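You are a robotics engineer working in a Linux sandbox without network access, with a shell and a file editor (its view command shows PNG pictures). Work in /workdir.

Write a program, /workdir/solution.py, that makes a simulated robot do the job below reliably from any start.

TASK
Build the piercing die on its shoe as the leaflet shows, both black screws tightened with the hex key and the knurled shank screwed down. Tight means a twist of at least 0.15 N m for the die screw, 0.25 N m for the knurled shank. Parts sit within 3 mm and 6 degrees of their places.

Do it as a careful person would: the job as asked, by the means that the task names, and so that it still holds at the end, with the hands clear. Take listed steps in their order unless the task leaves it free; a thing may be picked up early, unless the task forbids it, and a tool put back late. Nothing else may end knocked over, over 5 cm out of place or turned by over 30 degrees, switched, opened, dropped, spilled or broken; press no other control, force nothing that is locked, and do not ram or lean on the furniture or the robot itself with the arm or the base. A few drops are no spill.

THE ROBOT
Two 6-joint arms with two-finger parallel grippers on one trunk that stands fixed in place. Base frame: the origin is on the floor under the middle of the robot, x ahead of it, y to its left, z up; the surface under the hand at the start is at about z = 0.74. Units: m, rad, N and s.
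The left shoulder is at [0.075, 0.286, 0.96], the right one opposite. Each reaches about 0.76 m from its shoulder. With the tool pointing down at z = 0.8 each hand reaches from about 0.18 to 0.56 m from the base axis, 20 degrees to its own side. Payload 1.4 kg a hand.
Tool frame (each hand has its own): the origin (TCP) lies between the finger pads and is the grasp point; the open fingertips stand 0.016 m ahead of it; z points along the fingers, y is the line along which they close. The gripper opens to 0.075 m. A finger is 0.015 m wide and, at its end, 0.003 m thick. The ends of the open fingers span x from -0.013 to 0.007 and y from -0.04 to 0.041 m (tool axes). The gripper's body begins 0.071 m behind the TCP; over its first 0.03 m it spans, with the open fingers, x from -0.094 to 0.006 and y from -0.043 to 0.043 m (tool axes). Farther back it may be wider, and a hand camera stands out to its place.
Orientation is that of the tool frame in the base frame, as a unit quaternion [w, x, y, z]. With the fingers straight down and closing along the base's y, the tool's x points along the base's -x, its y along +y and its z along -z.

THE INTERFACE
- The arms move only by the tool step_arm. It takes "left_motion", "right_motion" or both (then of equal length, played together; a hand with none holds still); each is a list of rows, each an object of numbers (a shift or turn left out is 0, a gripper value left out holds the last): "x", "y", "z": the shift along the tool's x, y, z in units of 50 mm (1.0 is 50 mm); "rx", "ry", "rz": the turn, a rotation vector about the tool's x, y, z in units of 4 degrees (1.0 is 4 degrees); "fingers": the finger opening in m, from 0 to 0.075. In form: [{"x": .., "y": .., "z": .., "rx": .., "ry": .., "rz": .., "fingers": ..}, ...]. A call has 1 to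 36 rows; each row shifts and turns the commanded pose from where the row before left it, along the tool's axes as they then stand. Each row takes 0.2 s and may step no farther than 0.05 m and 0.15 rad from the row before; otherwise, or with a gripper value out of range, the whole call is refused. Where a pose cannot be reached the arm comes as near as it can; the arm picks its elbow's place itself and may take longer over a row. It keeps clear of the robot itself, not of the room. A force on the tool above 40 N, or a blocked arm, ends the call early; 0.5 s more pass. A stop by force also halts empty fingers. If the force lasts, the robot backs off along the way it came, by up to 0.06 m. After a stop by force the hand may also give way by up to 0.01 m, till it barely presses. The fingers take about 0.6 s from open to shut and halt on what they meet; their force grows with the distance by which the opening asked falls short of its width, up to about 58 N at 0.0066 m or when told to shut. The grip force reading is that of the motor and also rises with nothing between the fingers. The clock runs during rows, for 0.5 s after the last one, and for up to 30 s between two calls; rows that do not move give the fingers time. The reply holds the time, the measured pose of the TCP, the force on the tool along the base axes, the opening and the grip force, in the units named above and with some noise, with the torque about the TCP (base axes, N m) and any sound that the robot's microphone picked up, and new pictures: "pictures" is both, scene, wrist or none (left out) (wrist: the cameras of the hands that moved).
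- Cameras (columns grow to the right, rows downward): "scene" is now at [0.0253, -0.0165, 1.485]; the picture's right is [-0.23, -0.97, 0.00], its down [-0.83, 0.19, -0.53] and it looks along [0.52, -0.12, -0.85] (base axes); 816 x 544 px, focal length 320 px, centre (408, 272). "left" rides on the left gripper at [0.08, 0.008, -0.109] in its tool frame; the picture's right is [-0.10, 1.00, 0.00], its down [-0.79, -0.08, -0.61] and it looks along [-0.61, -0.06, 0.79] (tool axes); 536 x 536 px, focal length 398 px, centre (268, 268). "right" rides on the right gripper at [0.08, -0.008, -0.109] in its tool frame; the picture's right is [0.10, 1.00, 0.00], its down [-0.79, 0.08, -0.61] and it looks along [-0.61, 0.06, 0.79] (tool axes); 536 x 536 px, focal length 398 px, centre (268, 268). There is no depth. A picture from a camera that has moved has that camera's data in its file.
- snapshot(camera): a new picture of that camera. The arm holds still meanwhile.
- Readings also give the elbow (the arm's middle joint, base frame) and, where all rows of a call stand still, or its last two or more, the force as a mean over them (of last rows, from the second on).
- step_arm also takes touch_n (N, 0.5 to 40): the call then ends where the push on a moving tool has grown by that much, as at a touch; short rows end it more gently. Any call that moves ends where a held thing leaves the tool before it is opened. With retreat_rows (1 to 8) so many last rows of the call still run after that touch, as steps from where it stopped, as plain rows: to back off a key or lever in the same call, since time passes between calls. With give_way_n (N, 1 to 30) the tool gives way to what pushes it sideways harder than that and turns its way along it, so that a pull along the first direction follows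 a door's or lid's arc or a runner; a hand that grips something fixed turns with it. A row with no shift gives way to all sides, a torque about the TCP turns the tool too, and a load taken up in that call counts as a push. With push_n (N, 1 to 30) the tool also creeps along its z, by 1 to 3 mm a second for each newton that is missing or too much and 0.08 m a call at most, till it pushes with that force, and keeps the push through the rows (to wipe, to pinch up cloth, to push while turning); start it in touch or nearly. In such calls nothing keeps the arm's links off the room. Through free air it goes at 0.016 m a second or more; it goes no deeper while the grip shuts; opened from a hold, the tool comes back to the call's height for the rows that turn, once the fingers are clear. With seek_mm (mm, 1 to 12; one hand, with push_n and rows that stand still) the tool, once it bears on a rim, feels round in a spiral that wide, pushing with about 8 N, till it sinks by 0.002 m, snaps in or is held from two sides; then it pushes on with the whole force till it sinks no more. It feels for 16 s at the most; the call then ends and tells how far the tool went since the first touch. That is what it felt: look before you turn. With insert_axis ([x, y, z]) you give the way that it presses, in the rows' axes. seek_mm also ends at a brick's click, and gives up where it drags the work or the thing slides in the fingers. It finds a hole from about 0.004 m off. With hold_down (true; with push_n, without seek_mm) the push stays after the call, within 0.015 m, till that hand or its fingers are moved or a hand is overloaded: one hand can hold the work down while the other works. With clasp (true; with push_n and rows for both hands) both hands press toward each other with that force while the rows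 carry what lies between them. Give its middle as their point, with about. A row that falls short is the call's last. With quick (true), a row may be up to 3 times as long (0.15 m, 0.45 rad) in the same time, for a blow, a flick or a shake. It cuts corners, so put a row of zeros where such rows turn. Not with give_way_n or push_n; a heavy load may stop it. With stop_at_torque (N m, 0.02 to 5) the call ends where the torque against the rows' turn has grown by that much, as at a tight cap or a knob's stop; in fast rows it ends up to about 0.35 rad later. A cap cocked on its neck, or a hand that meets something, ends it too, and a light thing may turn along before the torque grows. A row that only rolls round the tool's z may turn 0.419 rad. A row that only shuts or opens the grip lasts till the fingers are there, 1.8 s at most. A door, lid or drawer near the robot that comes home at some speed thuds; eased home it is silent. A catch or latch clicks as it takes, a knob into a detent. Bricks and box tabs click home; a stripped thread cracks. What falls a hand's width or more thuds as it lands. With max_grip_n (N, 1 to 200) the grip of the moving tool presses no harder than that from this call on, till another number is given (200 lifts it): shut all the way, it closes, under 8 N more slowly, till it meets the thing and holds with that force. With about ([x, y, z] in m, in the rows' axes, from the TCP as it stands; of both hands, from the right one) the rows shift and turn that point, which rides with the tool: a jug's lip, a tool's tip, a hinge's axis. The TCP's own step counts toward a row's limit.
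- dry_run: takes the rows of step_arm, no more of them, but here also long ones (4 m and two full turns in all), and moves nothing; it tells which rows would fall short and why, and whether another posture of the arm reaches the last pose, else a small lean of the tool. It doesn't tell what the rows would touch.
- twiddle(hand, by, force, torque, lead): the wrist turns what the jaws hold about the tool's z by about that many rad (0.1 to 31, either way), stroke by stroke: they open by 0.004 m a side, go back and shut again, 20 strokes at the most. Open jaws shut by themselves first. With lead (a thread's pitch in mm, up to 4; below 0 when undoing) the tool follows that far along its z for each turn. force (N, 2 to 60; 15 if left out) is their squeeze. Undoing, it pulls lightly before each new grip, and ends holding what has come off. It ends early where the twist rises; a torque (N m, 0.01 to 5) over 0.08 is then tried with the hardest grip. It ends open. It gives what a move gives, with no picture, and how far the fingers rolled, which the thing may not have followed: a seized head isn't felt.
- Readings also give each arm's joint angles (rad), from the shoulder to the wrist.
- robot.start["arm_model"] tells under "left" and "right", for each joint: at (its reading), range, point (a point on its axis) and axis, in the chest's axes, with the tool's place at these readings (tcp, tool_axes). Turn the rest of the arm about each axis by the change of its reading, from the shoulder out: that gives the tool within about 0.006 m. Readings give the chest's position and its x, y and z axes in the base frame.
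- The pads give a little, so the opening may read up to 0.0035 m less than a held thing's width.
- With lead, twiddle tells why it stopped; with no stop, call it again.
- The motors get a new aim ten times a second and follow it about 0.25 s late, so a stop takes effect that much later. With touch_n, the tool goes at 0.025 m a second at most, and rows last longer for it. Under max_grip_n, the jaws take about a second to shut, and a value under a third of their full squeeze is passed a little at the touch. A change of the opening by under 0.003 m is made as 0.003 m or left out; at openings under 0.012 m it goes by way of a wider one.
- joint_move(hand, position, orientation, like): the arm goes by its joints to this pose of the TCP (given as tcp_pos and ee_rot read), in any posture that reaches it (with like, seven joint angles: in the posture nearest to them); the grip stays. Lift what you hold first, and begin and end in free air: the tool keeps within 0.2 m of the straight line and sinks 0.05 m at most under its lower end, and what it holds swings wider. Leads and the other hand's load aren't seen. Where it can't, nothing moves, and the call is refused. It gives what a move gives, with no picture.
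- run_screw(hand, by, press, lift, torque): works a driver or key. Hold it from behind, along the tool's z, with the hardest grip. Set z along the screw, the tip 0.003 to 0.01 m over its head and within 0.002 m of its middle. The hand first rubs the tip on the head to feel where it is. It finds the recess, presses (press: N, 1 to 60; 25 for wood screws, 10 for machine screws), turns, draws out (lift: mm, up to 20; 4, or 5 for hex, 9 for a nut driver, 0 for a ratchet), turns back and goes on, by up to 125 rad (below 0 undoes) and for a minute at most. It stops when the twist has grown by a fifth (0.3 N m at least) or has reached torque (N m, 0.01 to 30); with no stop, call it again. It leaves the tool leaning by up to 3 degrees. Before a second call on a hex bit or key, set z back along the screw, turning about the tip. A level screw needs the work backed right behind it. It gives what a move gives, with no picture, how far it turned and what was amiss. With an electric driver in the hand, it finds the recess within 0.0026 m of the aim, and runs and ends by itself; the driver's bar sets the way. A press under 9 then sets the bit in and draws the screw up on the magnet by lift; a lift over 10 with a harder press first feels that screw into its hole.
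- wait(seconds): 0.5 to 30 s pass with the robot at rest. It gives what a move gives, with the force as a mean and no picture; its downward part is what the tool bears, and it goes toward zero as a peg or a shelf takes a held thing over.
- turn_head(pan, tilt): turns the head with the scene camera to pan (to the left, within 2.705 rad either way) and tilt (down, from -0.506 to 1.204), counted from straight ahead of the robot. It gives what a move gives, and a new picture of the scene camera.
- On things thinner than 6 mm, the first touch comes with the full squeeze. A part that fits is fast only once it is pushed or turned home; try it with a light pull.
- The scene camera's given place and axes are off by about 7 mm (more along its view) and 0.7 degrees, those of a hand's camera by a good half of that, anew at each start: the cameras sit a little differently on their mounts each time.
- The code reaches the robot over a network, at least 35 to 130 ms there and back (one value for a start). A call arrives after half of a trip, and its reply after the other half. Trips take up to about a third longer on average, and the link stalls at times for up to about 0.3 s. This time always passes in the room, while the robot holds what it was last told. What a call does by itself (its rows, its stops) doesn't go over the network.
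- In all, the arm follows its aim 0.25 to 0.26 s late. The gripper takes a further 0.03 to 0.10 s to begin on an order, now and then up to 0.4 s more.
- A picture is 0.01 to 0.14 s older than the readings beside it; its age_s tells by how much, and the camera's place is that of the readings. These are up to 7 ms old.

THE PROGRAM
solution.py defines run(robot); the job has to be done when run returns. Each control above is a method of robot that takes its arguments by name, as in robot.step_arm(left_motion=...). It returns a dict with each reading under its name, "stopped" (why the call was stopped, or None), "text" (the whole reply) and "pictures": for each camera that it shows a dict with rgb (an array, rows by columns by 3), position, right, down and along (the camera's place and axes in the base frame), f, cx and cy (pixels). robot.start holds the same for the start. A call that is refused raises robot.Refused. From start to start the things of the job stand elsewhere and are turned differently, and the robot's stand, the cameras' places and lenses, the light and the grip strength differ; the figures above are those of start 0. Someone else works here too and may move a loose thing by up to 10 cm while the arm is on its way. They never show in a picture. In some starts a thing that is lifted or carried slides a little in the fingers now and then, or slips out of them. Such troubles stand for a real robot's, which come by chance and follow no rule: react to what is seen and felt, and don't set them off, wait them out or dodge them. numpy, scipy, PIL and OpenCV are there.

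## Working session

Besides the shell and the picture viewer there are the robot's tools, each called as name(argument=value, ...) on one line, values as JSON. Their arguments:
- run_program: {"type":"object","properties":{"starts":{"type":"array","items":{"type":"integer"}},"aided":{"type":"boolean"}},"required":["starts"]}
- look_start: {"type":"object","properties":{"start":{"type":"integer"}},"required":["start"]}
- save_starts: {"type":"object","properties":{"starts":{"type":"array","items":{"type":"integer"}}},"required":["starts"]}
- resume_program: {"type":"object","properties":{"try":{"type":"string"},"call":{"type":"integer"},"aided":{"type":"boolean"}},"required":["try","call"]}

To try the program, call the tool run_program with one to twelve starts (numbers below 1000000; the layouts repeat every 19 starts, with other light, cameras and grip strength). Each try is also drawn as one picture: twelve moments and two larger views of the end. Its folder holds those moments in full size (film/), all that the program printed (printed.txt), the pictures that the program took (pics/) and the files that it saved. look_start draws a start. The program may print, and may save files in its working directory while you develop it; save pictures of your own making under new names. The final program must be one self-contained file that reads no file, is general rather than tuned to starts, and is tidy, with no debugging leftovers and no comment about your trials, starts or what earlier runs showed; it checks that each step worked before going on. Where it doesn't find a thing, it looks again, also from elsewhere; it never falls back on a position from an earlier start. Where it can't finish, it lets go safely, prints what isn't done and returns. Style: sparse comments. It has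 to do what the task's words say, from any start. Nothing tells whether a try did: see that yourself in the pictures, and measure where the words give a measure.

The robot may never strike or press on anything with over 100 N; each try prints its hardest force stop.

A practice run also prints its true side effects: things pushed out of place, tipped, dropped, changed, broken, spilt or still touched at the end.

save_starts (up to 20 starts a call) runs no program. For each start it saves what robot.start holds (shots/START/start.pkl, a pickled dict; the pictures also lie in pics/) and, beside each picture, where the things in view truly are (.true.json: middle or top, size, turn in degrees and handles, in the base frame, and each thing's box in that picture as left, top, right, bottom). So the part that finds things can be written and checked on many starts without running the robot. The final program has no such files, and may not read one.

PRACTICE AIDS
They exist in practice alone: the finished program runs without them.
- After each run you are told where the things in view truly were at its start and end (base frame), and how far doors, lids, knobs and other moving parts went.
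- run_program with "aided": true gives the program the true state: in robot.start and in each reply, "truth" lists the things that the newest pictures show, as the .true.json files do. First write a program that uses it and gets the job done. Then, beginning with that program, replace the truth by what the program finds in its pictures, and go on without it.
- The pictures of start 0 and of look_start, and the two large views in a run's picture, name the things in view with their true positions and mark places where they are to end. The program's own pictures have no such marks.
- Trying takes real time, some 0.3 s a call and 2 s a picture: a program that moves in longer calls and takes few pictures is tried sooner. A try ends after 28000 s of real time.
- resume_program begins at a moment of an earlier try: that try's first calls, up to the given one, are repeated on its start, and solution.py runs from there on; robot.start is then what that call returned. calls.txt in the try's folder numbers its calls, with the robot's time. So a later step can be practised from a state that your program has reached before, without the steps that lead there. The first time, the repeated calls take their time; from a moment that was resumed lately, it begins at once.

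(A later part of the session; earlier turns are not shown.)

```bash
cd /workdir && cat src/m7_plan.py
```

```text
# ---------------------------------------------------------------- choosing grasps

# Which solids of a part the fingers may take, and how far under their tops.
GRIPPED = {'pin': {0: (7, 10, 14)}, 'button': {1: (3, 5), 0: (7, 10)}, 'screw': {1: (2.5, 4.5), 0: (11, 14)},
           'pillar': {0: (18, 35, 55)}, 'spring': {0: (10, 18)}, 'bush': {1: (3, 5), 0: (8, 11)},
           'punch': {1: (4, 6), 0: (15,)}, 'shank': {2: (10, 18), 1: (5,)}, 'block': {0: (6, 8)}, 'plate': {0: (8, 10)},
           'key': {0: (25, 40)}}
PINCHES = ((4, 14), (3, 13), (1.5, 11), (0, 8), (-3, 3))


def on_pads(points):
    x, z = points[:, 0], points[:, 2]
    return (x < 6) & (z < 15) & (z > -12) & (x > np.interp(-z, -FINGER[:, 0], FINGER[:, 1]) + 1)


class Hold:
    """A way to hold a part: the tool's pose in the part's frame, and the width between the fingers."""

    def __init__(self, pose, pinch, width, cost):
        self.pose, self.pinch, self.width, self.cost = pose, pinch, width, cost

    def askew(self, angle):
        """The tool's pose for a grip in which the jaws swing the part round by an angle."""
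        point = apply(self.pose, self.pinch)
        return shift(*point) @ rot_x(angle) @ shift(*-point) @ self.pose


@cache
def holds(kind):
    shape, found = SHAPES[kind], []
    itself = Obstacles([Thing(kind, np.eye(4))])
    finger, hand = hand_cloud(0)
    for index, depths in GRIPPED[kind].items():
        solid = shape.solids[index]
        middle, half = solid.pose[2, 3], solid.half
        ways = [(0, 2 * half[1], 0)] * (kind != 'key') + [(np.pi / 2, 2 * half[0], 2)] * (kind in ('block', 'key'))
        span = np.arange(0.25 - half[2], half[2], 0.5)
        face = np.array(list(product([0] if solid.round else (-6, -3, 0, 3, 6), [0], middle + span)))
        tilts = [t for t in (*range(-160, 161, 8), 52, 60) if solid.round or abs(t) < 65]
        for (turn, width, extra), tilt, depth, (x, z) in product(ways, tilts, depths, PINCHES):
            T = rot_z(turn) @ shift(z=middle + half[2] - depth) @ pointing(0, rad(tilt)) @ shift(-x, 0, -z)
            contact = on_pads(apply(inverse(T), apply(rot_z(turn), face))).mean() * 2 * half[2]
            cloud = np.vstack([finger + (0, width / 2 + 3, 0, 0), hand])
            collar = itself.each(apply(T, finger[:, :3] + (0, width / 2, 0)))[itself.half[:, 0, 0] > half[0]]
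            if contact > 4 and (collar > 2.5).all() and (itself.distance(apply(T, cloud[:, :3]), 70) - cloud[:, 3]).min() > 1:
                found.append(Hold(T, (x, 0, z), width, extra + 14 / min(contact, 20) + max(z - 11, 0) ** 2 / 6))
    if shape.round and shape.height < 66:
        for side, (x, z) in product((-1, 1), PINCHES[:4]):
            T = shift(z=shape.height / 2) @ rot_x(side * np.pi / 2) @ shift(-x, 0, -z)
            found.append(Hold(T, (x, 0, z), shape.height, 4 + z / 4))
    return found


def variants(kind, pose, step):
    """The poses in which a part looks the same."""
    shape = SHAPES[kind]
    if not shape.round:
        return [pose, pose @ rot_z(np.pi)]
    if pose[2, 2] < -0.9 and kind in REVERSIBLE:
        pose = pose @ shift(z=shape.height) @ rot_x(np.pi)
    if abs(pose[2, 2]) > 0.9:
        return [pose @ rot_z(rad(a)) for a in range(0, 360, step)]
    ends = [pose] + [pose @ shift(z=shape.height) @ rot_x(np.pi)] * (kind in REVERSIBLE)
    return [T @ rot_z(np.arctan2(T[2, 1], T[2, 0]) + rad(a)) for T in ends for a in (*range(0, 360, 15), -7, 7, 173, 187)]


class Seat:
    """A pose for a part: on a flat top, or in or on hosts, which it meets at the height of their mouth."""

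    def __init__(self, pose, hosts=(), mouth=None):
        self.pose, self.hosts, self.mouth = pose, hosts, mouth

    @property
    def depth(self):
        return self.mouth - self.pose[2, 3]

    @property
    def entry(self):
        return np.r_[self.pose[:2, 3], self.mouth]


class Stance:
    """Where a hand stands at a seat, how far it rises from there, how early it lets go and how wide it opens."""
    astray, turn = np.zeros(3), 0.0

    def __init__(self, seat, arm, hold, tool, rise, drop, opening, cost, skew=0.0):
        self.seat, self.arm, self.hold, self.tool, self.skew = seat, arm, hold, tool, skew
        self.part = tool @ inverse(hold.askew(skew))
        self.rise, self.drop, self.opening, self.cost = rise, drop, opening, cost


class Site:
    """The ways in which the hands can come straight down on a part in a seat."""

    def __init__(self, body, thing, seat, drops=(0,), others=None, skews=(0,), step=15):
        self.body, self.seat, self.drops, self.known = body, seat, drops, {}
        pose = seat.pose
        self.holds, parts = holds(thing.kind), np.array(variants(thing.kind, pose, step))
        others = others or body.others(thing)
        self.firm = Obstacles([t for t in others if t.firm])
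        self.loose = Obstacles([t for t in others if not t.firm])
        self.tools = tools = np.concatenate([parts @ np.array([h.askew(a) if a else h.pose for h in self.holds])[:, None]
                                             for a in skews], 1)
        top = apply(pose, thing.shape.vertices)[:, 2].max()
        self.rises = np.maximum(top + 26 - tools[..., 2, 3], 20 if seat.mouth is None else seat.depth + 12)
        tilt, lean = np.arccos(-tools[..., 2, 2].clip(-1, 1)), abs(tools[..., 2, 1])
        usable = (tilt < 1.45) & (lean < 0.6)
        self.skews = np.repeat(skews, len(parts))
        awkward = 1.35 * tilt ** 2 + 8 * lean + 10 * abs(self.skews)
        ends = np.array([tools[usable]] * 2)
        ends[1, :, 2, 3] += self.rises[usable]
        self.strain = {}
        for arm in body.arms:
            margin = np.zeros(usable.shape)
            margin[usable] = arm.margin(ends).min(0)
            self.strain[arm] = np.where(margin > 0.015, 0.12 / margin.clip(0.01, 0.6) + awkward, np.inf)

    def stance(self, arm, index):
        if (arm, index) not in self.known:
            self.known[arm, index] = self.search(arm, index)
        return self.known[arm, index]

    def search(self, arm, index):
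        hold, strain, best = self.holds[index], self.strain[arm][index], None
        for i in np.argsort(strain)[:np.isfinite(strain).sum()]:
            for drop, room in product(self.drops, (7, 3.5, 2)):
                cost = strain[i] + 10 / room ** 2 + drop / 6
                if best and best.cost < cost + 0.1:
                    continue
                opening, rise = min(hold.width + 2 * room, 75), self.rises[index, i]
                cost += self.crowding(arm, self.body.cloud(arm, opening, hold.width), shift(z=drop) @ self.tools[index, i], rise - drop)
                if cost < (best.cost if best else 50):
                    best = Stance(self.seat, arm, hold, self.tools[index, i], rise, drop, opening, cost, self.skews[i])
        return best

    def crowding(self, arm, cloud, T, rise):
        points, radii = apply(T, cloud[:, :3]), cloud[:, 3]
        if (points[:, 2] - radii).min() < -0.5:
            return np.inf
        firm, loose = min(6, 6 * ((points[:, 2] + 0.5) / (radii + 0.5)).min() - 5.5), 12
        for z in np.linspace(0, rise, 2 + int(rise / 22)):
            firm = min(firm, (self.firm.distance(points + z * UP, 60) - radii).min())
            if firm < -1.5:
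                return np.inf
            loose = min(loose, (self.loose.distance(points + z * UP, 65) - radii).min())
            if loose < 0.8:
                return np.inf
        berth = min(self.body.berth(arm, cloud, shift(z=z) @ T) for z in (0, rise))
        if berth < 0:
            return np.inf
        return 1.8 / max(firm, 0.5) + 3 * max(0.5 - firm, 0) + 12 / loose - 1.3 + 0.3 * max(14 - berth, 0)

    def best_cost(self):
        """The cost of the handiest stance."""
        best = transfer(self, self)
        return best[0] / 2 if best else np.inf


def transfer(source, target, bound=40.0):
    """The cheapest pair of stances that carries a part from one site to another, with its cost."""
    arms, best = list(source.strain), None
    least = np.array([source.strain[arm].min(1) + target.strain[arm].min(1) for arm in arms])
    least += [hold.cost + 0.5 for hold in source.holds]
    for side, index in zip(*np.unravel_index(np.argsort(least, None), least.shape)):
        if least[side, index] > bound:
            break
        if (a := source.stance(arms[side], index)) and (b := target.stance(arms[side], index)):
            if a.hold.cost + a.cost + b.cost < bound:
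                bound = a.hold.cost + a.cost + b.cost
                best = (bound, a, b)
    return best


class Planner(Surveyor):
    """Finds a way to bring a part to a site, with a stop between where one grasp cannot do it."""

    def free_places(self, thing, count, keep_out=()):
        """Clear places on the bench, spread out, the handiest first."""
        grid = np.mgrid[180:700:15, -800:800:15, 10:11].reshape(3, -1).T.astype(float)
        size = max(thing.shape.radius, thing.shape.height / 2)
        grid = grid[self.on_bench(grid, 35 + size)]
        obstacles = Obstacles([*self.others(thing), *keep_out])
        room = np.minimum(obstacles.distance(grid, 200), obstacles.distance(grid + 40 * UP, 200)) - size
        reach = np.array([norm(grid[:, :2] - arm.base[:2], axis=1) for arm in self.arms])
        cost = 900 / np.clip(room, 1, 70) + np.maximum(reach - 400, 0).sum(0) / 12 + np.maximum(300 - reach, 0).sum(0) / 4
        cost[room < 14] = np.inf
        places = []
        while len(places) < count and np.isfinite(cost.min()):
            places.append(grid[cost.argmin(), :2])
            cost[norm(grid[:, :2] - places[-1], axis=1) < 70] = np.inf
        return places

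    def stops(self, thing, keep_out):
        """Sites where a part can be set down on its way, each with a price for the risk."""
        kind, shape = thing.kind, thing.shape
        others = self.others(thing) + [Thing('die', self.shoe.pose)]
        if kind in ('shank', 'pillar', 'screw'):
            taken = Obstacles([t for t in self.things if not t.firm] + list(keep_out))
            foot = shape.solids[0]
            for x, y, z, radius in self.rack.shape.holes:
                pose = self.rack.pose @ shift(x, y, max(6, z - 2 * foot.half[2]))
                if foot.half[0] + 0.2 < radius < foot.half[0] + 2 and taken.distance(apply(pose, shape.skin)).min() > 8:
                    yield Site(self, thing, Seat(pose, [self.rack], z), (0, 4, 8), others), 1
        stands = thing.pose[2, 2] > 0.9 and 0 in RESTS[kind]
        for x, y in self.free_places(thing, 6, keep_out):
            for tilt in RESTS[kind]:
                if tilt == 0 or not stands and tilt < 180:
                    for yaw in range(0, 360 if tilt else 45 if shape.round else 180, 45):
                        seat = Seat(flat(x, y, rad(yaw)) @ resting(kind, tilt))
                        yield Site(self, thing, seat, others=others), 1.5 * (tilt > 0)

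    def seat_of(self, thing):
        if thing.seat:
            return Seat(thing.pose, thing.seat.hosts, thing.seat.mouth)
        for holder in (self.rack, self.stand):
            if Obstacles([holder]).distance(thing.pose[None, :3, 3])[0] < -2:
                return Seat(thing.pose, [holder], 25)
        return Seat(thing.pose)

    def source(self, thing, others=None):
        """The site of a part as it lies. Skewed grips are tried where square ones are awkward."""
        for limit, skew, step in ((7, 0, 15), (12, 1, 10), (0, 3, 6)):
            site = Site(self, thing, self.seat_of(thing), (0,), others, 0.2 * np.arange(-skew, skew + 1), step)
            if site.best_cost() < limit:
                break
        return site

    def in_the_way(self, thing):
        """The loose part, or else the key, that makes a part much harder to take, and the space that the hand needs."""
        cost = self.source(thing).best_cost()
        for fixed, gain in ((self.fixed(), 4), ([t for t in self.things if t.firm], 9)):
            free = self.source(thing, [t for t in fixed if t is not thing])
            if free.best_cost() < cost - gain:
                stance = transfer(free, free)[1]
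                cloud, hand = self.cloud(stance.arm, stance.opening), [shift(z=z) @ stance.tool for z in (0, stance.rise)]
                points, radii = np.vstack([apply(T, cloud[:, :3]) for T in hand]), np.tile(cloud[:, 3], 2)
                loose = [t for t in self.others(thing) if t not in fixed]
                blocker = min(loose, key=lambda t: (Obstacles([t]).distance(points, 99) - radii).min())
                return blocker, [Thing('hand', T) for T in hand]
        return None, ()

    def route(self, thing, target, direct=True, keep_out=()):
        """The cost of the best way and the stances of its first leg."""
        source = self.source(thing)
        best = direct and transfer(source, target) or (90.0, None, None)
        floor = source.best_cost() + target.best_cost() + 5
        for site, risk in self.stops(thing, keep_out) if best[0] > floor else ():
            spent = 3 + risk
            if first := transfer(source, site, min(best[0] - spent - 2.5, 40)):
                second = transfer(site, target, min(best[0] - spent - first[0], 40))
                if (total := spent + first[0] + (second[0] if second else 45)) < best[0]:
                    best = (total, *first[1:])
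        return best

    def cut_off(self, thing):
        """Whether the growing die would get between the hands and a part."""
        others, seat = [t for t in self.others(thing) if t.firm], self.seat_of(thing)
        return (Site(self, thing, seat, others=others + [Thing('die', self.shoe.pose)]).best_cost()
                > Site(self, thing, seat, others=others).best_cost() + 2.5)
```

```bash
cd /workdir && cat src/m8_hands.py
```

```text
# ---------------------------------------------------------------- watching one hand with the other

class Watcher(Planner):
    """Measures a part against its hosts with both hand cameras."""

    def vantages(self, arm, points, swept):
        """Poses of the other hand, clear of this one's poses, that give some points a second line of sight."""
        observer = self.partner(arm)
        neighbour = np.vstack([arm.skeleton(T) for T in swept])
        obstacles, screen = Obstacles(self.others()), Obstacles([*self.others(), whole_hand(arm)])
        everything = Obstacles([*self.others(), *(Thing(self.held.kind, T @ self.grip) for T in swept if self.held)])
        clutter = Obstacles([t for t in self.others() if not t.firm])
        cloud, middle, poses = self.cloud(observer, 75), points.mean(0), []
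        for _ in range(3000):
            T = self.aim(observer, middle, *self.random.uniform((190, -100, 5, -25), (600, 100, 60, 25)), row=150)
            if (observer.margin(T) > 0.05 and not screen.hidden(points, (T @ observer.eye)[:3, 3]).any()
                    and self.gap(cloud, T, everything) > 20 and apart(observer.skeleton(T), neighbour) > 45):
                poses.append(T)
                if len(poses) == 100:
                    break
        own = arm.pose @ arm.eye
        rays = np.array([own, *(T @ observer.eye for T in poses)])[:, :3, 3] - middle
        sights = unit(rays) / norm(rays, axis=1)[:, None] * np.sqrt(np.clip(4 * unit(rays)[:, 2:], 0.1, 1))
        sights *= [[1 - 0.9 * clutter.hidden(ring(*middle, 14, 8)[0], middle + ray).mean()] for ray in rays]
        worth = abs(np.cross(sights[:, None], sights)[..., 2])
        local = apply(inverse(own), points)
        sees = (abs(local[:, :2] / local[:, 2:]) < 0.6).all() and not obstacles.hidden(points, own[:3, 3]).any()
        worth[0] *= 2 * (sees and unit(rays[0])[2] > 0.27)
        worth[:, 0] = 0
        while worth.max() > 0:
            pair = [i for i in np.unravel_index(worth.argmax(), worth.shape) if i]
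            route = [observer.pose] + [poses[i - 1] for i in pair]
            barred = [i for i, A, B in zip(pair, route, route[1:]) if not self.path(observer, A, B, 75, 0)]
            if not barred:
                note('  vantages', len(poses), [(round(norm(rays[i])), round(np.degrees(np.arctan2(*rays[i, 1::-1]))), round(np.degrees(np.arcsin(unit(rays[i])[2])))) for i in pair], 'barred', (worth.sum(1) + worth.sum(0) == 0).sum())  #dbg
                return route[1:]
            worth[barred[0]] = worth[:, barred[0]] = 0
        note('  NO vantages')  #dbg
        return []

    def observe(self, arm, vantages, seat):
        """Views of both hands, set right by a seat's hosts. The vantages are visited back and forth."""
        observer, hand = self.partner(arm), whole_hand(arm)
        views = [self.look(arm)]
        for T in vantages:
            if norm(observer.pose[:3, 3] - T[:3, 3]) < 10 or self.approach(observer, T):
                views.append(self.look(observer))
                views[-1].screens = [hand]
        vantages.reverse()
        if self.held:
            self.held.pose = arm.pose @ self.grip
        return self.by_hosts(views, seat)

    def by_hosts(self, views, seat):
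        group = Group(seat.hosts, seat.entry)
        for view in views:
            fit = Fit([view], group, group.pose, loose(2, 0.005), self.things, (7, 4, 2, 2))
            view.play = (2 if view is views[0] else 3.5) * np.eye(3)
            if fit.share > 0.45 and fit.count > 20:
                view.pose = group.pose @ inverse(fit.pose) @ view.pose
                view.play = np.linalg.cholesky(fit.covariance[:3, :3] + 0.1 * np.eye(3))
            elif fit.count > 20: shot(self, view, 'nohost', *seat.hosts)  #dbg
            note('   host', view.arm.name, fit.share, fit.count, untwist(inverse(group.pose) @ fit.pose) * [1, 1, 1, 57, 57, 57], norm(view.play, axis=1))  #dbg
        return views

    def fit_in_hand(self, views, tool, grip, doubt=1.0):
        slip = adjoint(inverse(grip) @ shift(z=8)) @ np.diag([1.5, 0.5, 1.5, 0.006, 0.025, 0.006])
        return wide_fit(views, self.held, tool @ grip, doubt * slip, self.others(), self.random)

    def track(self, views):
        """Sets right how the held thing sits in the fingers, and where the hand is. The first view is its own.

        Returns the share of its outline that was found.
        """
        arm, thing = self.holder, self.held
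        tool = views[0].pose @ inverse(arm.eye)
        fit = self.fit_in_hand(views, tool, self.grip, self.doubt)
        for sunk in (0, 5, 10) if fit.share < 0.78 else ():
            slid = self.fit_in_hand(views, shift(z=-sunk) @ tool, self.grip, 1 if sunk else 2.5)
            if slid.share > fit.share + 0.1 and slid.share * slid.count > 1.15 * fit.share * fit.count + 8:
                note('  SLID', sunk, fit.share, fit.count, slid.share, slid.count, (slid.pose - fit.pose)[:3, 3])  #dbg
                fit = slid
        before = arm.pose @ self.grip  #dbg
        if fit.share > 0.4:
            self.grip, self.doubt = inverse(tool) @ fit.poses[0], 0.6
            arm.astray = arm.astray + fit.pose[:3, 3] - (arm.pose @ self.grip)[:3, 3]
        thing.pose = arm.pose @ self.grip
        note('   track', len(views), fit.share, fit.count, fit.pose[:3, 3] - before[:3, 3], 'slip', fit.moved * [1.5, .5, 1.5, .34, 1.43, .34], 'arm', arm.astray, np.sqrt(fit.covariance.diagonal()[:3]) if fit.share else '')  #dbg
        for view, T in zip(views, fit.poses): shot(self, view, 'track', Thing(thing.kind, T))  #dbg
        return fit.share


# ---------------------------------------------------------------- handling parts

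# Where a part is tried when it lands on the rim of its hole.
PECKS = [(r * np.cos(a), r * np.sin(a)) for r, count in ((0, 2), (1.8, 6), (3.6, 10))
         for a in np.arange(count) * 2 * np.pi / count + r]


class Handler(Watcher):
    """Picks parts up and sets them down."""

    def descend(self, arm, goal, point, offsets, tolerance=5.0):
        """Steps down through offsets from a pose, steering a point of the tool back over its place.

        Returns the pose that has to be asked for to get there.
        """
        trim = np.zeros(3)
        for _ in range(3):
            for offset in offsets:
                stopped = self.slide(arm, shift(*trim + offset) @ goal, 10)
                miss = apply(goal, point) + offset - apply(arm.pose, point)
                if stopped or miss[2] < -5.5 and arm.force[2] > 6:
                    note('   blocked', miss, offset, arm.force)  #dbg
                    raise Trouble(f'the {arm.name} hand lands on something')
                trim += 0.7 * np.clip(miss, -4, 4)
            note('   miss', miss)  #dbg
            if norm(miss[:2]) < tolerance:
                break
        if norm(miss) > 10:
            raise Trouble(f'the {arm.name} hand does not get to its place')
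        return shift(*trim) @ goal

    def way_down(self, thing, stance, goal):
        """Offsets for the way down to a grip; they give way to what leaves a finger little room."""
        cloud, across = self.cloud(stance.arm, stance.opening), unit(goal[:3, 1] * (1, 1, 0))
        points, walls, part = apply(goal, cloud[:, :3]), Obstacles(self.others(thing)), Obstacles([thing])

        def room(offset):
            return min(4.5, (walls.distance(points + offset, 60) - cloud[:, 3]).min(), part.distance(points + offset).min() + 1.5)

        offsets = [max((y * across + z * UP for y in (0, -1, 1, -2, 2, -3, 3, -4, 4)), key=room)
                   for z in (min(stance.rise, 20), 10, 4, 0)]
        if min(map(room, offsets)) < -2.5:
            raise Trouble(f'the {thing.kind} lies too close to something')
        return offsets

    def press_down(self, arm, goal, point, step=6.0):
        """Lowers the tool to a pose, or till it bears on something. Returns how far a point of it is short."""
        level, free = apply(goal, point)[2], min(arm.force[2], 3)
        height = short = apply(arm.pose, point)[2] - level
        while True:
            height = max(min(short - step, height - 2), -1)
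            stopped = self.follow(arm, [shift(z=height) @ goal], 3)
            short = apply(arm.pose, point)[2] - level
            if stopped or height == -1 or short - height > step * (0.7 if arm.force[2] > free + 4 else 1.6):
                note('   down', short, height, apply(arm.pose, point)[:2] - apply(goal, point)[:2], 'F', arm.force, free)  #dbg
                return short

    def spot(self, thing, view):
        """Finds a part anew near where it was."""
        others = self.others(thing)
        evidence = [Evidence(view, self.bench, [t for t in self.fixed() if t is not thing])]
        guess = Guess(thing.kind, thing.pose, evidence, others).search(8, rad(16)).or_reversed()
        if guess.quality < 0.8:
            rival = Guess(thing.kind, thing.pose, evidence, others).search(24, rad(40))
            guess = rival if rival.quality > max(guess.quality + 0.3, 0.7) else guess
        pose = guess.thing.pose
        fit = Fit([view], thing, pose, sliding(thing, pose, 1.5, 0.05, 0.5), others, (4, 3, 2, 2))
        if guess.quality < 0.5:
            rival = wide_fit([view], thing, thing.pose, sliding(thing, thing.pose, 2, 0.05, 0.5), others, self.random)
            fit = max(fit, rival, key=lambda fit: fit.share)
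        note('  spot', thing.kind, 'q', guess.quality, guess.cover, 'share', fit.share, fit.count, guess.thing.middle - thing.middle, fit.moved if fit.share else '')  #dbg
        shot(self, view, 'spot', Thing(thing.kind, fit.pose if fit.share > 0.4 else pose))  #dbg
        if guess.quality < 0.25 and fit.share <= 0.4:
            raise Lost(thing, 'is not where it was')
        thing.pose = fit.pose if fit.share > 0.4 else pose

    def sight(self, thing, view):
        """Sets a hand right by its view of a part whose place is known. Returns whether that was seen."""
        others, view.play = self.others(thing), 2 * np.eye(3)
        lean = 0.02 * (thing.kind == 'key') * np.eye(6)[:, 3:5]
        fit = wide_fit([view], thing, thing.pose, np.c_[sliding(thing, thing.pose, 0.5, 0.03), lean], others, self.random)
        note('  sight', thing.kind, fit.share, fit.count, fit.pose[:3, 3] - fit.poses[0][:3, 3])  #dbg
        shot(self, view, 'spot', Thing(thing.kind, fit.poses[0]))  #dbg
        if fit.share > 0.4:
            view.arm.astray = view.arm.astray + thing.pose[:3, 3] - fit.poses[0][:3, 3]
        return fit.share > 0.3

    def look_down(self, arm, thing, near):
        """A steep view of a part, from a place near a pose."""
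        obstacles, screen, cloud = Obstacles(self.others()), Obstacles(self.others(thing)), self.cloud(arm, 75)
        points, best = apply(thing.pose, thing.shape.skin[::5]), (np.inf, None)
        for _ in range(600):
            T = self.aim(arm, thing.middle, *self.random.uniform((190, -70, -10, -15), (400, 70, 45, 15)))
            eye = (T @ arm.eye)[:3, 3]
            cost = (norm(eye - thing.middle) / 60 + 20 * max(0.75 - unit(eye - thing.middle)[2], 0)
                    + norm(untwist(inverse(near) @ T)[3:]))
            if cost < best[0] and arm.margin(T) > 0.05 and self.gap(cloud, T, obstacles) > 20:
                best = min(best, (cost + 8 * screen.hidden(points, eye).mean(), T), key=lambda choice: choice[0])
        if best[1] is not None:
            self.approach(arm, best[1])
        return self.look(arm)

    def pick(self, thing, stance):
        arm, hold = stance.arm, stance.hold
        variant, hover = inverse(thing.pose) @ stance.part, shift(z=stance.rise) @ stance.tool
        eye, pinch = (hover @ arm.eye)[:3, 3], apply(stance.tool, hold.pinch)
        around = pinch + np.vstack([np.eye(3)[:2], -np.eye(3)[:2]]) * 10
        poor = unit(eye - pinch)[2] < 0.5 or Obstacles(self.others(thing)).hidden(around, eye).sum() > 1
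        stowed = self.stand in stance.seat.hosts
        self.use(arm)
        if poor and not stowed:
            self.spot(thing, self.look_down(arm, thing, hover))
        clouds = {w: self.cloud(arm, w) for w in np.minimum(stance.opening + np.array((10, 20)), 75)}
        roomy = [w for w, cloud in clouds.items()
                 if min(self.gap(cloud, hover, Obstacles(self.others())), self.berth(arm, cloud, hover)) > 5]
        self.travel(arm, hover, max(roomy, default=stance.opening))
        (self.sight if poor or stowed else self.spot)(thing, self.look(arm))
        thing.pose = thing.pose @ variant
        stance.astray = (arm.astray + (stance.part - thing.pose)[:3, 3]).clip(-4, 4)
        goal = thing.pose @ hold.askew(stance.skew)
        if norm(goal[:3, :3] - stance.tool[:3, :3]) > 0.7 or norm((goal - stance.tool)[:3, 3]) > 13 or arm.margin(goal) < -0.03:
            raise Trouble(f'the {thing.kind} lies otherwise than it seemed')
        offsets = self.way_down(thing, stance, goal)
        if np.any(np.array(offsets)[:, :2]): note('  aside', norm(np.array(offsets)[:, :2], axis=1))  #dbg
        self.slide(arm, shift(*offsets[0][:2], stance.rise) @ goal, fingers=stance.opening)
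        self.descend(arm, goal, (0, 0, 10), offsets)
        self.stay(arm, 1, fingers=0)
        note('  grip', arm.width, hold.width, untwist(inverse(goal) @ arm.pose) * [1, 1, 1, 57, 57, 57])  #dbg
        if not -3.6 < arm.width - hold.width < 1:
            self.let_go(arm, stance)
            raise Lost(thing, 'did not come between the fingers')
        slip = untwist(inverse(arm.pose) @ goal) * (1, 0, 1, 0, 1, 0)
        self.holder, self.held, self.clamp = arm, thing, arm.width
        self.grip, self.doubt = twist(slip) @ inverse(hold.pose), 1.0
        self.slide(arm, shift(z=max(stance.rise, 35)) @ goal, 8)
        if stance.skew:
            view = self.look(arm)
            grips = [twist(slip) @ inverse(hold.askew(angle)) for angle in np.linspace(0, stance.skew, 4)]
            shares = [self.fit_in_hand([view], arm.pose, grip).share for grip in grips]
            note('  skew', stance.skew, np.array(shares))  #dbg
            if max(shares) > shares[0] + 0.1:
                self.grip = grips[np.argmax(shares)]
                raise Trouble(f'the {thing.kind} sits askew in the fingers')

    def let_go(self, arm, stance):
        if self.held:
            self.send(arm, [shift(z=1) @ arm.reading])
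            self.held.pose = arm.pose @ self.grip
        self.holder = self.held = None
        self.stay(arm, 1, fingers=stance.opening)
        self.slide(arm, shift(z=stance.rise) @ arm.pose)

    def insert(self, stance):
        """Puts the held part into or onto its hosts. Returns the vantages from which that was watched."""
        arm, seat = stance.arm, stance.seat
        hover = shift(z=stance.rise) @ stance.part @ inverse(self.grip)
        self.travel(arm, hover)
        arm.astray, jams = stance.astray, 0
        vantages = self.vantages(arm, seat.entry + np.outer((4, 12), UP), [hover, stance.tool])
        for attempt, (x, y) in enumerate(PECKS):
            if self.track(self.observe(arm, vantages, seat)) < 0.33 and attempt > 2:
                break
            foot, goal = self.grip[:3, 3], shift(x, y) @ stance.part @ inverse(self.grip)
            goal = self.descend(arm, goal, foot, np.outer(seat.depth + np.array((9, 5, 2.5)), UP), 1.2)
            short = self.push_in(stance, goal, vantages)
            jams += short < seat.depth
            if short < 6 or jams == 3:
                return vantages
            note('  PECK', x, y, short)  #dbg
            self.slide(arm, shift(z=seat.depth + 10) @ goal)
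        raise Trouble(f'the {self.held.kind} does not go in')

    def push_in(self, stance, goal, vantages):
        """Lowers the held part, and looks where the feel leaves a doubt. Returns how far it stuck short, or inf."""
        arm, seat, kind = stance.arm, stance.seat, self.held.kind
        short = stance.drop + self.press_down(arm, shift(z=stance.drop) @ goal, self.grip[:3, 3])
        if short > seat.depth - 2:
            return np.inf
        if short < min(stance.drop + 3, seat.depth - 10) and kind not in ('shank', 'key'):
            return 0
        self.track(self.observe(arm, vantages, seat))
        foot = self.held.pose[:3, 3] - seat.entry
        note('  foot', foot)  #dbg
        if foot[2] > (-6 if kind == 'key' else -4) or norm(foot[:2]) > (1.8 if kind == 'shank' else 3 if foot[2] > -7 else 7):
            return np.inf
        short = foot[2] + seat.depth - stance.drop
        if short < 4 or kind == 'shank':
            return 0
        for i, (x, y) in enumerate(PECKS[1:8 if foot[2] < -12 else 2]):
            goal = shift(2 * x, 2 * y, stance.drop) @ stance.part @ inverse(self.grip)
            if i:
                self.slide(arm, shift(z=foot[2] + seat.depth - stance.drop + 6) @ goal, 4)
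            if (short := self.press_down(arm, goal, self.grip[:3, 3], 7 if i else 9)) < 4.5:
                break
        return short

    def centre(self, stance, vantages):
        """Shifts the held part, which has play in its seat, till it rests in the middle."""
        for _ in range(3):
            self.track(self.observe(stance.arm, vantages, stance.seat))
            note('  centre', (self.held.pose - stance.part)[:3, 3])  #dbg
            if norm((self.held.pose - stance.part)[:2, 3]) < 1.1:
                return
            self.land(stance, 0.8)

    def land(self, stance, tolerance=5.0):
        arm, foot = stance.arm, self.grip[:3, 3]
        goal = self.descend(arm, stance.part @ inverse(self.grip), foot, np.outer((9, 6, 4), UP), tolerance)
        self.press_down(arm, goal, foot)

    def set_down(self, stance):
        """Brings the held part to a seat and lets go."""
        thing, arm, seat = self.held, stance.arm, stance.seat
        self.use(arm)
        if seat.hosts:
            vantages = self.insert(stance)
            if thing.kind == 'plate':
                self.centre(stance, vantages)
        else:
            self.travel(arm, shift(z=stance.rise) @ stance.part @ inverse(self.grip))
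            self.track([self.look(arm)])
            self.land(stance)
        if stance.turn:
            self.follow(arm, [about(seat.entry, a) @ arm.pose for a in np.linspace(0, stance.turn, 8)], 15)
        self.let_go(arm, stance)
        thing.pose, thing.seat = seat.pose, seat
        if self.stand in seat.hosts:
            thing.pose = about(seat.entry, stance.turn) @ stance.part
            self.check_key(arm)
        elif seat.hosts:
            self.inspect(thing, self.observe(arm, vantages, seat))

    def check_key(self, arm):
        self.use(arm)
        if not self.sight(self.key, self.look_down(arm, self.key, arm.pose)):
            raise Lost(self.key, 'is not in its stand')

    def lay_down(self, rest):
        """Sets the held part on a free place, the same way up as in a pose in which it rested."""
        arm, thing, hold = self.holder, self.held, Hold(inverse(self.grip), (0, 0, 0), self.clamp, 0)
        rest = shift(*-rest[:2, 3], -apply(rest, thing.shape.vertices)[:, 2].min()) @ rest
        opening, obstacles = min(self.clamp + 15, 75), Obstacles(self.others())
        cloud = self.cloud(arm, opening)

        def ease(tool):
            margin = min(arm.margin(tool), arm.margin(shift(z=40) @ tool), 0.3)
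            if margin < 0:
                return margin
            gap = (obstacles.distance(apply(tool, cloud[:, :3]), 80) - cloud[:, 3]).min()
            return min(margin, gap / 40, self.berth(arm, cloud, tool) / 60)

        tool = max((flat(x, y, rad(yaw)) @ rest @ hold.pose for x, y in self.free_places(thing, 12) for yaw in range(0, 360, 15)), key=ease)
        note('  lay down', tool[:3, 3], ease(tool))  #dbg
        if ease(tool) < 0:
            raise Trouble(f'there is no place for the {thing.kind}')
        self.set_down(Stance(Seat(tool @ self.grip), arm, hold, tool, 40, 0, opening, 0))

    def inspect(self, thing, views):
        """Checks that a part that was let go sits in its seat. A bad verdict needs a second look."""
        seat, play = thing.seat, 0.5 if thing.shape.round else 2
        poses = [shift(z=z) @ seat.pose for z in (0, *np.arange(5, seat.depth + 3, 4))]
        for second in (False, True):
            if second:
                top = ring(*thing.pose[:2, 3], thing.pose[2, 3] + thing.shape.height + 2, 13, 6)[0]
                views = self.by_hosts(self.sweep(top, 3), seat) or views
            fits = [Fit(views, thing, T, sliding(thing, T, play, 0.02, 1.5), self.others(thing), (4, 3, 2, 2)) for T in poses]
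            best = max(fits, key=lambda fit: fit.share + 0.12 * (fit is fits[0]))
            off = best.pose[:3, 3] - seat.pose[:3, 3]
            note('  inspect', thing.kind, best.share, best.count, off, np.degrees(wrap(yaw_of(best.pose) - yaw_of(seat.pose))), [round(float(f.share), 2) for f in fits][:6], self.near(Thing(thing.kind, seat.pose)))  #dbg
            for view, T in zip(views, best.poses): shot(self, view, 'seat', Thing(thing.kind, T))  #dbg
            gone = best.share < 0.35 and fits[0].count > 30
            thing.pose = best.pose if not gone and (off[2] > 3.5 or not thing.shape.round) else seat.pose
            if not gone and off[2] < 3.5 and norm(off[:2]) < 3:
                return
            note('DOUBT')  #dbg
        if gone:
            raise Lost(thing, 'is not in its place')
        raise Trouble(f'the {thing.kind} does not sit right')
```

```bash
cd /workdir && cat src/m3_things.py; cat dev/data.py dev/x_common.py dev/x_f.py
```

```text
# ---------------------------------------------------------------- things

COLOURS = ['steel', 'polished', 'black', 'brass', 'bronze', 'blue', 'grey', 'bright', 'hole', 'cream', 'red']


def ring(x, y, z, radius, count=24):
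    """Points on a level circle and their tangents."""
    a = np.arange(count) * 2 * np.pi / count
    return np.c_[x + radius * np.cos(a), y + radius * np.sin(a), z + 0 * a], np.c_[-np.sin(a), np.cos(a), 0 * a]


def polygon(corners, step):
    """Points along a closed polygon and their tangents."""
    sides = np.roll(corners, -1, 0) - corners
    ends = np.r_[0, np.cumsum(norm(sides, axis=1))]
    count = max(int(ends[-1] / step), 8)
    at = (np.arange(count) + 0.5) * ends[-1] / count
    i = np.searchsorted(ends, at) - 1
    tangents = unit(sides[i])
    return corners[i] + tangents * (at - ends[i])[:, None], tangents


class Solid:
    """An upright cylinder (one size) or slab with cut corners (two sizes), from z0 to z1."""

    def __init__(self, z0, z1, size, colour, corner=0.0, chamfer=0.6, at=np.eye(4), sides=24):
        self.round = np.isscalar(size)
        self.half = np.r_[np.ones(2) * size, z1 - z0] / 2
        self.pose = at @ shift(z=(z0 + z1) / 2)
        self.colour, self.corner, self.chamfer, self.sides = colour, corner, chamfer, sides
        h = self.half[2]
        self.vertices = np.vstack([self.section(z, inset) for z, inset in
                                   ((-h, chamfer), (chamfer - h, 0), (h - chamfer, 0), (h, chamfer))])

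    def section(self, z, inset=0.0):
        a, b = self.half[:2] - inset
        if self.round:
            return apply(self.pose, ring(0, 0, z, a, self.sides)[0])
        c = max(self.corner, 0.1)
        half = np.array([(a, b - c), (a - c, b), (c - a, b), (-a, b - c)])
        return apply(self.pose, np.c_[np.vstack([half, -half]), np.full(8, z)])

    def surface(self, step):
        """Points on the solid, and their normals times the area that each stands for."""
        a, b, h = self.half
        levels = max(round(2 * h / step), 2)
        points, normals = [], []
        for z in ((np.arange(levels) + 0.5) / levels * 2 - 1) * h:
            around, tangents = polygon(self.section(z), step)
            points.append(around)
            normals.append(np.cross(tangents, self.pose[:3, 2]) * norm(np.diff(around, axis=0), axis=1).max() * 2 * h / levels)
        fine = min(step * 0.7, a / 2.6)
        x, y = np.meshgrid(*(np.arange(0.5 - round(w / fine), round(w / fine)) * w / round(w / fine) for w in (a, b)))
        inside = np.hypot(x, y) < a if self.round else abs(x) + abs(y) < a + b - self.corner
        for s in (-1, 1):
            points.append(apply(self.pose, np.c_[x[inside], y[inside], np.full(inside.sum(), s * h)]))
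            normals.append(np.tile(s * self.pose[:3, 2] * 4 * a * b / x.size, (inside.sum(), 1)))
        return np.vstack(points), np.vstack(normals)


class Shape:
    """Solids, and the mouths (x, y, z, radius) of the holes in their top faces."""

    def __init__(self, solids, holes=()):
        self.solids, self.holes = solids, np.reshape(holes, (-1, 4))
        self.vertices = np.vstack([s.vertices for s in solids])
        self.height = self.vertices[:, 2].max()
        self.radius = norm(self.vertices[:, :2], axis=1).max()
        self.round = all(s.round for s in solids)
        self.skin = np.vstack([polygon(s.section(z), 8 + self.radius / 10)[0] for s in solids
                               for z in np.linspace(-s.half[2], s.half[2], 2 + int(s.half[2] / 8))])
        faces = [s.surface(1.6 + (self.radius + self.height / 4) / 14) for s in solids]
        self.points, self.normals = (np.vstack(column) for column in zip(*faces))
        self.colours = np.repeat([COLOURS.index(s.colour) for s in solids], [len(f[0]) for f in faces])
        for x, y, z, radius in self.holes:
            mouth = (norm(self.points[:, :2] - (x, y), axis=1) < radius) & (self.normals[:, 2] != 0)
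            self.colours[mouth] = COLOURS.index('hole')


def turned(*steps, bore=0):
    """A round part from its (length, diameter, colour) steps, foot first."""
    levels = np.cumsum([0] + [step[0] for step in steps])
    solids = [Solid(z0, z1, d, colour) for z0, z1, (_, d, colour) in zip(levels, levels[1:], steps)]
    return Shape(solids, [(0, 0, levels[-1], bore / 2)] if bore else ())


def drilled(size, corner, height, colour, holes, extras=()):
    return Shape([Solid(0, height, size, colour, corner, 0.3), *extras], [(x, y, height, r) for x, y, r in holes])


def clamps(x, size, height, colour):
    return [solid for s in (-1, 1) for solid in (Solid(0, height, size, colour, at=shift(s * x)),
                                                 Solid(height, height + 7, 15, colour, at=shift(s * x)))]


PINS, SCREWS = ((-23, 18), (23, -18)), ((23, 18), (-23, -18))
PILLARS, PUNCHES = ((-58, 0), (58, 0)), ((-12.5, 0), (12.5, 0))
RACK_HOLES = ((-75, 55, 8.4), (-25, 55, 8.4), (25, 55, 5.4), (75, 55, 5.4), (-75, 0, 5.4), (-25, 0, 5.4),
              (25, 0, 4), (75, 0, 4), (-50, -55, 4.4), (0, -55, 8.4), (50, -55, 8.4))
LEAN = shift(z=4) @ rot_y(np.pi / 6)


def holes(places, radius):
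    return [(x, y, radius) for x, y in places]


SHAPES = {
    'shoe': drilled((180, 100), 6, 25, 'grey', holes(PILLARS, 9) + holes(PINS, 5.9) + holes(SCREWS, 4.85),
                    clamps(104, (28, 40), 8, 'grey')),
    'rack': drilled((200, 165), 4, 25, 'cream', RACK_HOLES, clamps(111, (22, 22), 5, 'cream')),
    'block': drilled((68, 56), 3, 16, 'grey', holes(PINS, 6.1) + holes(SCREWS, 4.9) + holes(PUNCHES, 9.1)),
    'plate': drilled((160, 50), 5, 18, 'bright', holes(PILLARS, 13.1) + holes(PUNCHES, 6.1) + [(0, 0, 5.1)]),
    'pin': turned((35, 10, 'steel')),
    'button': turned((16, 16, 'brass'), (9, 19, 'brass'), bore=10.5),
    'screw': turned((21, 8, 'black'), (8, 13, 'black')),
    'pillar': turned((110, 16, 'polished')),
    'spring': turned((50, 32, 'blue'), bore=18),
    'bush': turned((18, 24, 'bronze'), (9, 30, 'bronze'), bore=17),
    'punch': turned((37, 10, 'steel'), (10, 14, 'black')),
    'shank': turned((16, 7, 'black'), (10, 44, 'black'), (37, 20, 'steel')),
    'stand': drilled((50, 55), 4, 25, 'cream', [(0, 0, 4.4)], clamps(35, (20, 20), 4, 'cream')),
    'key': Shape([Solid(0, 100, 6.75, 'black', sides=6), Solid(100, 118, (80, 18), 'red', 3, 2.5)]),
    'leaflet': Shape([Solid(0, 300, (150, 423), 'cream', at=LEAN @ shift(74)), Solid(0, 4, (300, 423), 'cream', at=shift(149))]),
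    'card': Shape([Solid(-1, 0, (297, 420), 'cream', chamfer=0)]),
    'die': Shape([Solid(25, 116, (160, 50), 'grey')]),
    'hand': Shape([Solid(-85, -45, (104, 96), 'black', at=shift(-44)), Solid(-215, -85, 80, 'black', at=shift(-44)),
                   Solid(-130, -98, (110, 50), 'black', at=shift(50))]),
    'trunk': Shape([Solid(45, 116, (260, 850), 'grey', at=shift(38)), Solid(110, 800, 110, 'grey'),
                    *[Solid(110, 260, 120, 'grey', at=shift(60, y)) for y in (-300, 300)]]),
}


PARTS = {'pin': 2, 'block': 1, 'button': 2, 'screw': 2, 'pillar': 2, 'spring': 2, 'plate': 1, 'bush': 2, 'punch': 2,
         'shank': 1, 'key': 1}
REVERSIBLE = ('pin', 'pillar', 'spring')
# How far from upright a part comes to rest on a flat top, in degrees.
RESTS = {'pin': (0, 90), 'block': (0,), 'button': (0, 85, 180), 'screw': (81, 180), 'pillar': (90,),
         'spring': (0, 90), 'plate': (0,), 'bush': (0, 81, 180), 'punch': (0, 87), 'shank': (108,), 'key': (90,)}


def resting(kind, tilt):
    """Pose of a part that rests at the origin."""
    T = (rot_x if kind == 'key' else rot_y)(rad(tilt)) @ shift(z=-SHAPES[kind].height / 2)
    return shift(z=-apply(T, SHAPES[kind].vertices)[:, 2].min()) @ T


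class Thing:
    seat = None

    def __init__(self, kind, pose):
        self.kind, self.shape, self.pose = kind, SHAPES[kind], pose
        self.firm = kind not in PARTS

    @property
    def middle(self):
        return apply(self.pose, UP * self.shape.height / 2)

    @property
    def top(self):
        """Height of the level face on which a part may lie, or None."""
        if self.firm and self.kind in ('shoe', 'rack', 'block', 'plate'):
            return self.pose[2, 3] + self.shape.holes[0, 2]


def whole_hand(arm):
    """A hand with its fingers, as a thing that may be in the way of a view."""
    hand, fingers = Thing('hand', arm.pose), []
    for z, side in product(range(16, -56, -6), (-1, 1)):
        low, thick = (np.interp(5 - z, -FINGER[:, 0], FINGER[:, i]) for i in (1, 2))
        fingers.append(Solid(z - 8, z + 2, (11 - low, thick + 3), 'black',
                             at=shift((7 + low) / 2, side * (arm.width + thick + 1) / 2)))
    hand.shape = Shape(hand.shape.solids + fingers)
    return hand


class Obstacles:
    """Distances to the solids of some things."""

    def __init__(self, things):
        solids = [(t.pose @ s.pose, s) for t in things for s in t.shape.solids]
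        self.back = np.array([inverse(T)[:3] for T, _ in solids]).reshape(-1, 3, 4)
        self.half = np.array([s.half for _, s in solids]).reshape(-1, 3, 1)
        self.round = np.array([s.round for _, s in solids], bool)

    def each(self, points, chosen=slice(None)):
        back, half, is_round = self.back[chosen], self.half[chosen], self.round[chosen]
        local = abs(back[:, :, :3] @ points.T + back[:, :, 3:])
        local[is_round, 0] = np.hypot(local[is_round, 0], local[is_round, 1])
        local[is_round, 1] = 0
        local -= half
        return np.where(local.max(1) > 0, np.sqrt((np.maximum(local, 0) ** 2).sum(1)), local.max(1))

    def distance(self, points, horizon=30.0):
        """Distance of each point to the nearest solid, up to the horizon."""
        centre = points.mean(0)
        near = self.each(centre[None])[:, 0] < norm(points - centre, axis=1).max() + horizon
        return self.each(points, near).min(0, initial=horizon)

    def hidden(self, points, eye):
        """Which points lie behind a solid, seen from the eye."""
        start = self.back[:, :, :3] @ points.T + self.back[:, :, 3:]
        ray = self.back[:, :, :3] @ unit(eye - points).T
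        ray[abs(ray) < 1e-9] = 1e-9
        half = self.half - 0.9
        a, b = (-half - start) / ray, (half - start) / ray
        enter, leave = np.minimum(a, b), np.maximum(a, b)
        s, r = start[self.round, :2], ray[self.round, :2]
        square = (r * r).sum(1)
        nearest = -(s * r).sum(1) / square
        room = nearest ** 2 - ((s * s).sum(1) - half[self.round, 0] ** 2) / square
        chord = np.where(room > 0, np.sqrt(abs(room)), -1)
        enter[self.round, 0], leave[self.round, 0] = nearest - chord, nearest + chord
        return (np.maximum(enter.max(1), 0) < np.minimum(leave.min(1), norm(eye - points, axis=1))).any(0)
from lib import *
import glob
from mont import mont
def load(f):
    d=pickle.load(open(f,'rb'))
    arms={n:Arm(n,d['start']) for n in('left','right')};V=[]
    for n,p,q,sl,w in d['views']:
        a=arms.get(n)
        if a: a.q,a.slack,a.width=q,sl,w
        V.append(View(p,a))
    T={}
    for L in d['truth']:
        for t in L or []: T[(t['name'],tuple(np.round(t['centre'],2)))]=t
    return arms,V,list(T.values())
def ortho(v,x0,x1,y0,y1,z,s):
    x,y=np.meshgrid(np.arange(x1,x0,-s),np.arange(y1,y0,-s),indexing='ij')
    return sample(v.rgb,v.project(np.dstack([x,y,0*x+z])))[:,:,::-1].copy()
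class Run:
    def __init__(s,f):
        if not f.endswith('pkl'): f=sorted(glob.glob(f'/workdir/runs/{f}/log.pkl'))[-1]
        s.d=d=pickle.load(open(f,'rb'));s.arms={n:Arm(n,d['start']) for n in('left','right')}
        for a,e in zip(s.arms.values(),d['err']): a.error=e
        s.things=[Thing(*t) for t in d['things']];s.truth=list((d['truth'] or {}).values())
        s.pics=[l for l in d['log'] if l[0] in('pic','cal')]
    def view(s,l):
        if isinstance(l,int): l=s.pics[l]
        a=s.arms[l[1]];a.q,a.slack,a.width=l[4:7];p=dict(s.d['start']['pictures'][l[1]],rgb=l[3]);v=View(p,a);v.tag=l[2];return v
    def thing(s,k): return [t for t in s.things if t.kind==k][0]
def overlay(v,things,centre=None,half=60,s=4,others=(),gamma=.8):
    im=np.clip((v.rgb[:,:,::-1]/255.)**gamma*255,0,255).astype(np.uint8)
    c=np.array([268,268]) if centre is None else np.clip(v.project(centre).astype(int),half,536-half)
    if centre is None: half=268
    im=cv2.resize(im[c[1]-half:c[1]+half,c[0]-half:c[0]+half],None,fx=s,fy=s,interpolation=cv2.INTER_CUBIC)
    for t in things:
        P=edge_points(v,t,t.pose,others)[0]
        for p in v.project(apply(t.pose,P)): cv2.circle(im,tuple(np.round(((p-c+half+.5)*s-.5)*8).astype(int).tolist()),7,(0,255,0),-1,cv2.LINE_AA,3)
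    return im
Arm.astray=np.zeros(3)
def state(f):
    b=Builder.__new__(Builder);b.__dict__.update(pickle.load(open('/workdir/runs/'+f,'rb')));b.__dict__.setdefault('holder',None);b.__dict__.setdefault('doubt',1.0);b.clouds={a:hand_cloud(a.side) for a in b.arms}
    for t in b.things: t.shape=SHAPES[t.kind]
    for a in b.arms: a.set_error(a.error)
    b.home=Seat(b.home.pose,[b.stand],25)
    return b
def tilt_of(h): return round(np.degrees(np.arctan2(h.pose[0,2],-h.pose[2,2])))
def layout_dir(n): return '019_start1' if n==1 else f'024_start{n}' if n in(0,3,4,6,7,8,9) else f'025_start{n}'
def layout(n):
    b=layout0(n)
    for t in b.things: t.shape=SHAPES[t.kind]
    r=Run(layout_dir(n));b.views=[r.view(l) for l in r.pics];b.locate_leaflet(b.views);b.truth=r.truth
    b.bench[b.bench[:,0]>b.bench[:,0].mean(),0]-=45
    return b
def layout0(n): return state(layout_dir(n)+'/'+sorted(glob.glob(f'/workdir/runs/{layout_dir(n)}/state*.pkl'))[0].split('/')[-1])
exec('KIND='+open('/workdir/dev/x_common.py').read().split('KIND=')[1].split('def finish')[0])

def fresh(n):
    import re
    for d in sorted(glob.glob('/workdir/runs/0[4-9]*_start*')+glob.glob('/workdir/runs/1*_start*'),reverse=True):
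        if int(d.split('start')[1])%19==n and int(d.split('/')[-1][:3])>=47 and os.path.exists(d+'/log.pkl') and (S:=glob.glob(d+'/state*.pkl')):
            return state(min(S,key=lambda f:int(re.findall(r'state(\d+)',f)[0]))[len('/workdir/runs/'):])
    return layout(n)


import sys,types
_m=types.ModuleType('lib');_m.__dict__.update(globals());sys.modules['lib']=_m
for _c in list(globals().values()):
    if isinstance(_c,type) and _c.__module__=='<run_path>': _c.__module__='lib'
KIND={'guide pillar':'pillar','dowel pin':'pin','die button':'button','die spring':'spring','punch':'punch','die screw':'screw','guide bush':'bush','punch plate':'plate','die block':'block','knurled shank':'shank','red hex key':'key','leaflet':'leaflet'}
def finish(b,extra=None):
    st={k:v for k,v in b.robot.start.items() if k!='pictures'}
    st['pictures']={k:{a:c for a,c in v.items() if a!='rgb'} for k,v in b.robot.start['pictures'].items()}
    pickle.dump(dict(start=st,log=LOG,err=[a.error for a in b.arms],things=[(t.kind,t.pose) for t in b.things],sight=[(s[0].name,s[1],s[2],s[3].kind,s[4],s[5]) for s in b.calibration.sightings],tips=[(v.arm.name,p) for v,p in b.calibration.tips],scene=(b.scene.rgb,b.scene.f,b.scene.pose),truth=getattr(b,'alltruth',None),extra=extra,bench=getattr(b,'bench',None)),open('log.pkl','wb'))
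def gather(b,r):
    if not hasattr(b,'alltruth'): b.alltruth={}
    if r.get('truth'): b.truth=r['truth']
    for t in r.get('truth') or []: b.alltruth[(t['name'],tuple(np.round(t['centre'],2)))]=t
def snap(b,arm,tag=''):
    r=b.robot.snapshot(camera=arm.name);gather(b,r);v=View(r['pictures'][arm.name],arm)
    LOG.append(('pic',arm.name,tag,v.rgb,arm.q,arm.slack,arm.width));return v
def shot(b,v,tag,*things,half=110):
    import copy
    b.shots=getattr(b,'shots',0)+1
    if not os.path.exists('shots'): os.mkdir('shots')
    im=np.clip((v.rgb[:,:,::-1]/255.)**.8*255,0,255).astype(np.uint8);s=360/half/2
    c=np.clip(v.project(things[0].middle).astype(int),half,536-half)
    im=cv2.resize(im[c[1]-half:c[1]+half,c[0]-half:c[0]+half],(360,360),interpolation=cv2.INTER_CUBIC)
    for t,col in zip(things,[(0,255,0),(0,255,255),(255,0,255),(255,255,0)]):
        P=edge_points(v,t,t.pose,[o for o in b.things if o is not t and o.kind!=t.kind or norm(o.middle-t.middle)>20])[0]
        for p in v.project(apply(t.pose,P)): cv2.circle(im,tuple(np.round(((p-c+half+.5)*s-.5)*8).astype(int).tolist()),6,col,-1,cv2.LINE_AA,3)
    cv2.putText(im,f'{b.calls} {tag} {things[0].kind}',(3,14),0,.5,(255,255,255),1,cv2.LINE_AA)
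    cv2.imwrite(f'shots/{b.calls:04d}_{b.shots:03d}_{tag}.png',im)
    pickle.dump(dict(view=v,tag=tag,things=things,all=b.things,held=b.held,grip=b.grip,bench=b.bench),open(f'shots/{b.calls:04d}_{b.shots:03d}_{tag}.pkl','wb'))
def save(b,tag=''):
    st={k:v for k,v in b.__dict__.items() if k not in('robot','reply','views','truth')}
    pickle.dump(st,open(f'state{b.calls}.pkl','wb'));note('== state',b.calls,tag)
Stance.skew=0.0
def restore(cls,robot,f):
    b=cls.__new__(cls);b.__dict__.update(pickle.load(open('/workdir/runs/'+f,'rb')));b.robot=robot;b.views=[];b.__dict__.setdefault('holder',None);b.__dict__.setdefault('doubt',1.0);b.clouds={a:hand_cloud(a.side) for a in b.arms}
    for t in b.things: t.shape=SHAPES[t.kind]
    b.home=Seat(b.home.pose,[b.stand],25)
    for a in b.arms: a.__dict__.setdefault("astray",np.zeros(3));a.set_error(a.error)
    return b
def bye(b):
    for a in b.arms: b.park(a)
    b.robot.turn_head(pan=2.6,tilt=-0.4)


def tr(b,*names):
    return [(t['name'][:9],np.array(t['centre'])*1e3-BENCH,t['yaw'],t['tilt']) for t in getattr(b,'truth',[]) if any(n in t['name'] for n in names)]
def watch(b,arm,point,dist=170,tilt=(10,45)):
    obstacles=Obstacles(b.others());cloud=b.cloud(arm,75);best=None
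    for _ in range(400):
        x=b.random.uniform((dist,-60,tilt[0],-10),(dist+120,60,tilt[1],10));T=b.aim(arm,point,*x)
        if arm.margin(T)>.05 and b.gap(cloud,T,obstacles)>15 and not Obstacles(b.others(b.key)).hidden(point[None],(T@arm.eye)[:3,3])[0]:
            c=x[0]+abs(x[1])
            if best is None or c<best[0]: best=(c,T)
    return best[1]

def run(robot):
    R=open('/workdir/dev/RESUME').read().strip()
    if R: b=restore(Builder,robot,R)
    else: b=Builder(robot)
    t0=time.time()
    try:
        b.build()
    except (Trouble,Lost) as e:
        print('GAVE UP',e,b.jobs[0][0]);note('GAVE UP',e);save(b)
    b.withdraw()
    b.robot.turn_head(pan=2.6,tilt=-0.4)
    print('calls',b.calls,'real',round(time.time()-t0),'cpu',round(time.process_time()),'MB',__import__('resource').getrusage(0).ru_maxrss//1000)
```

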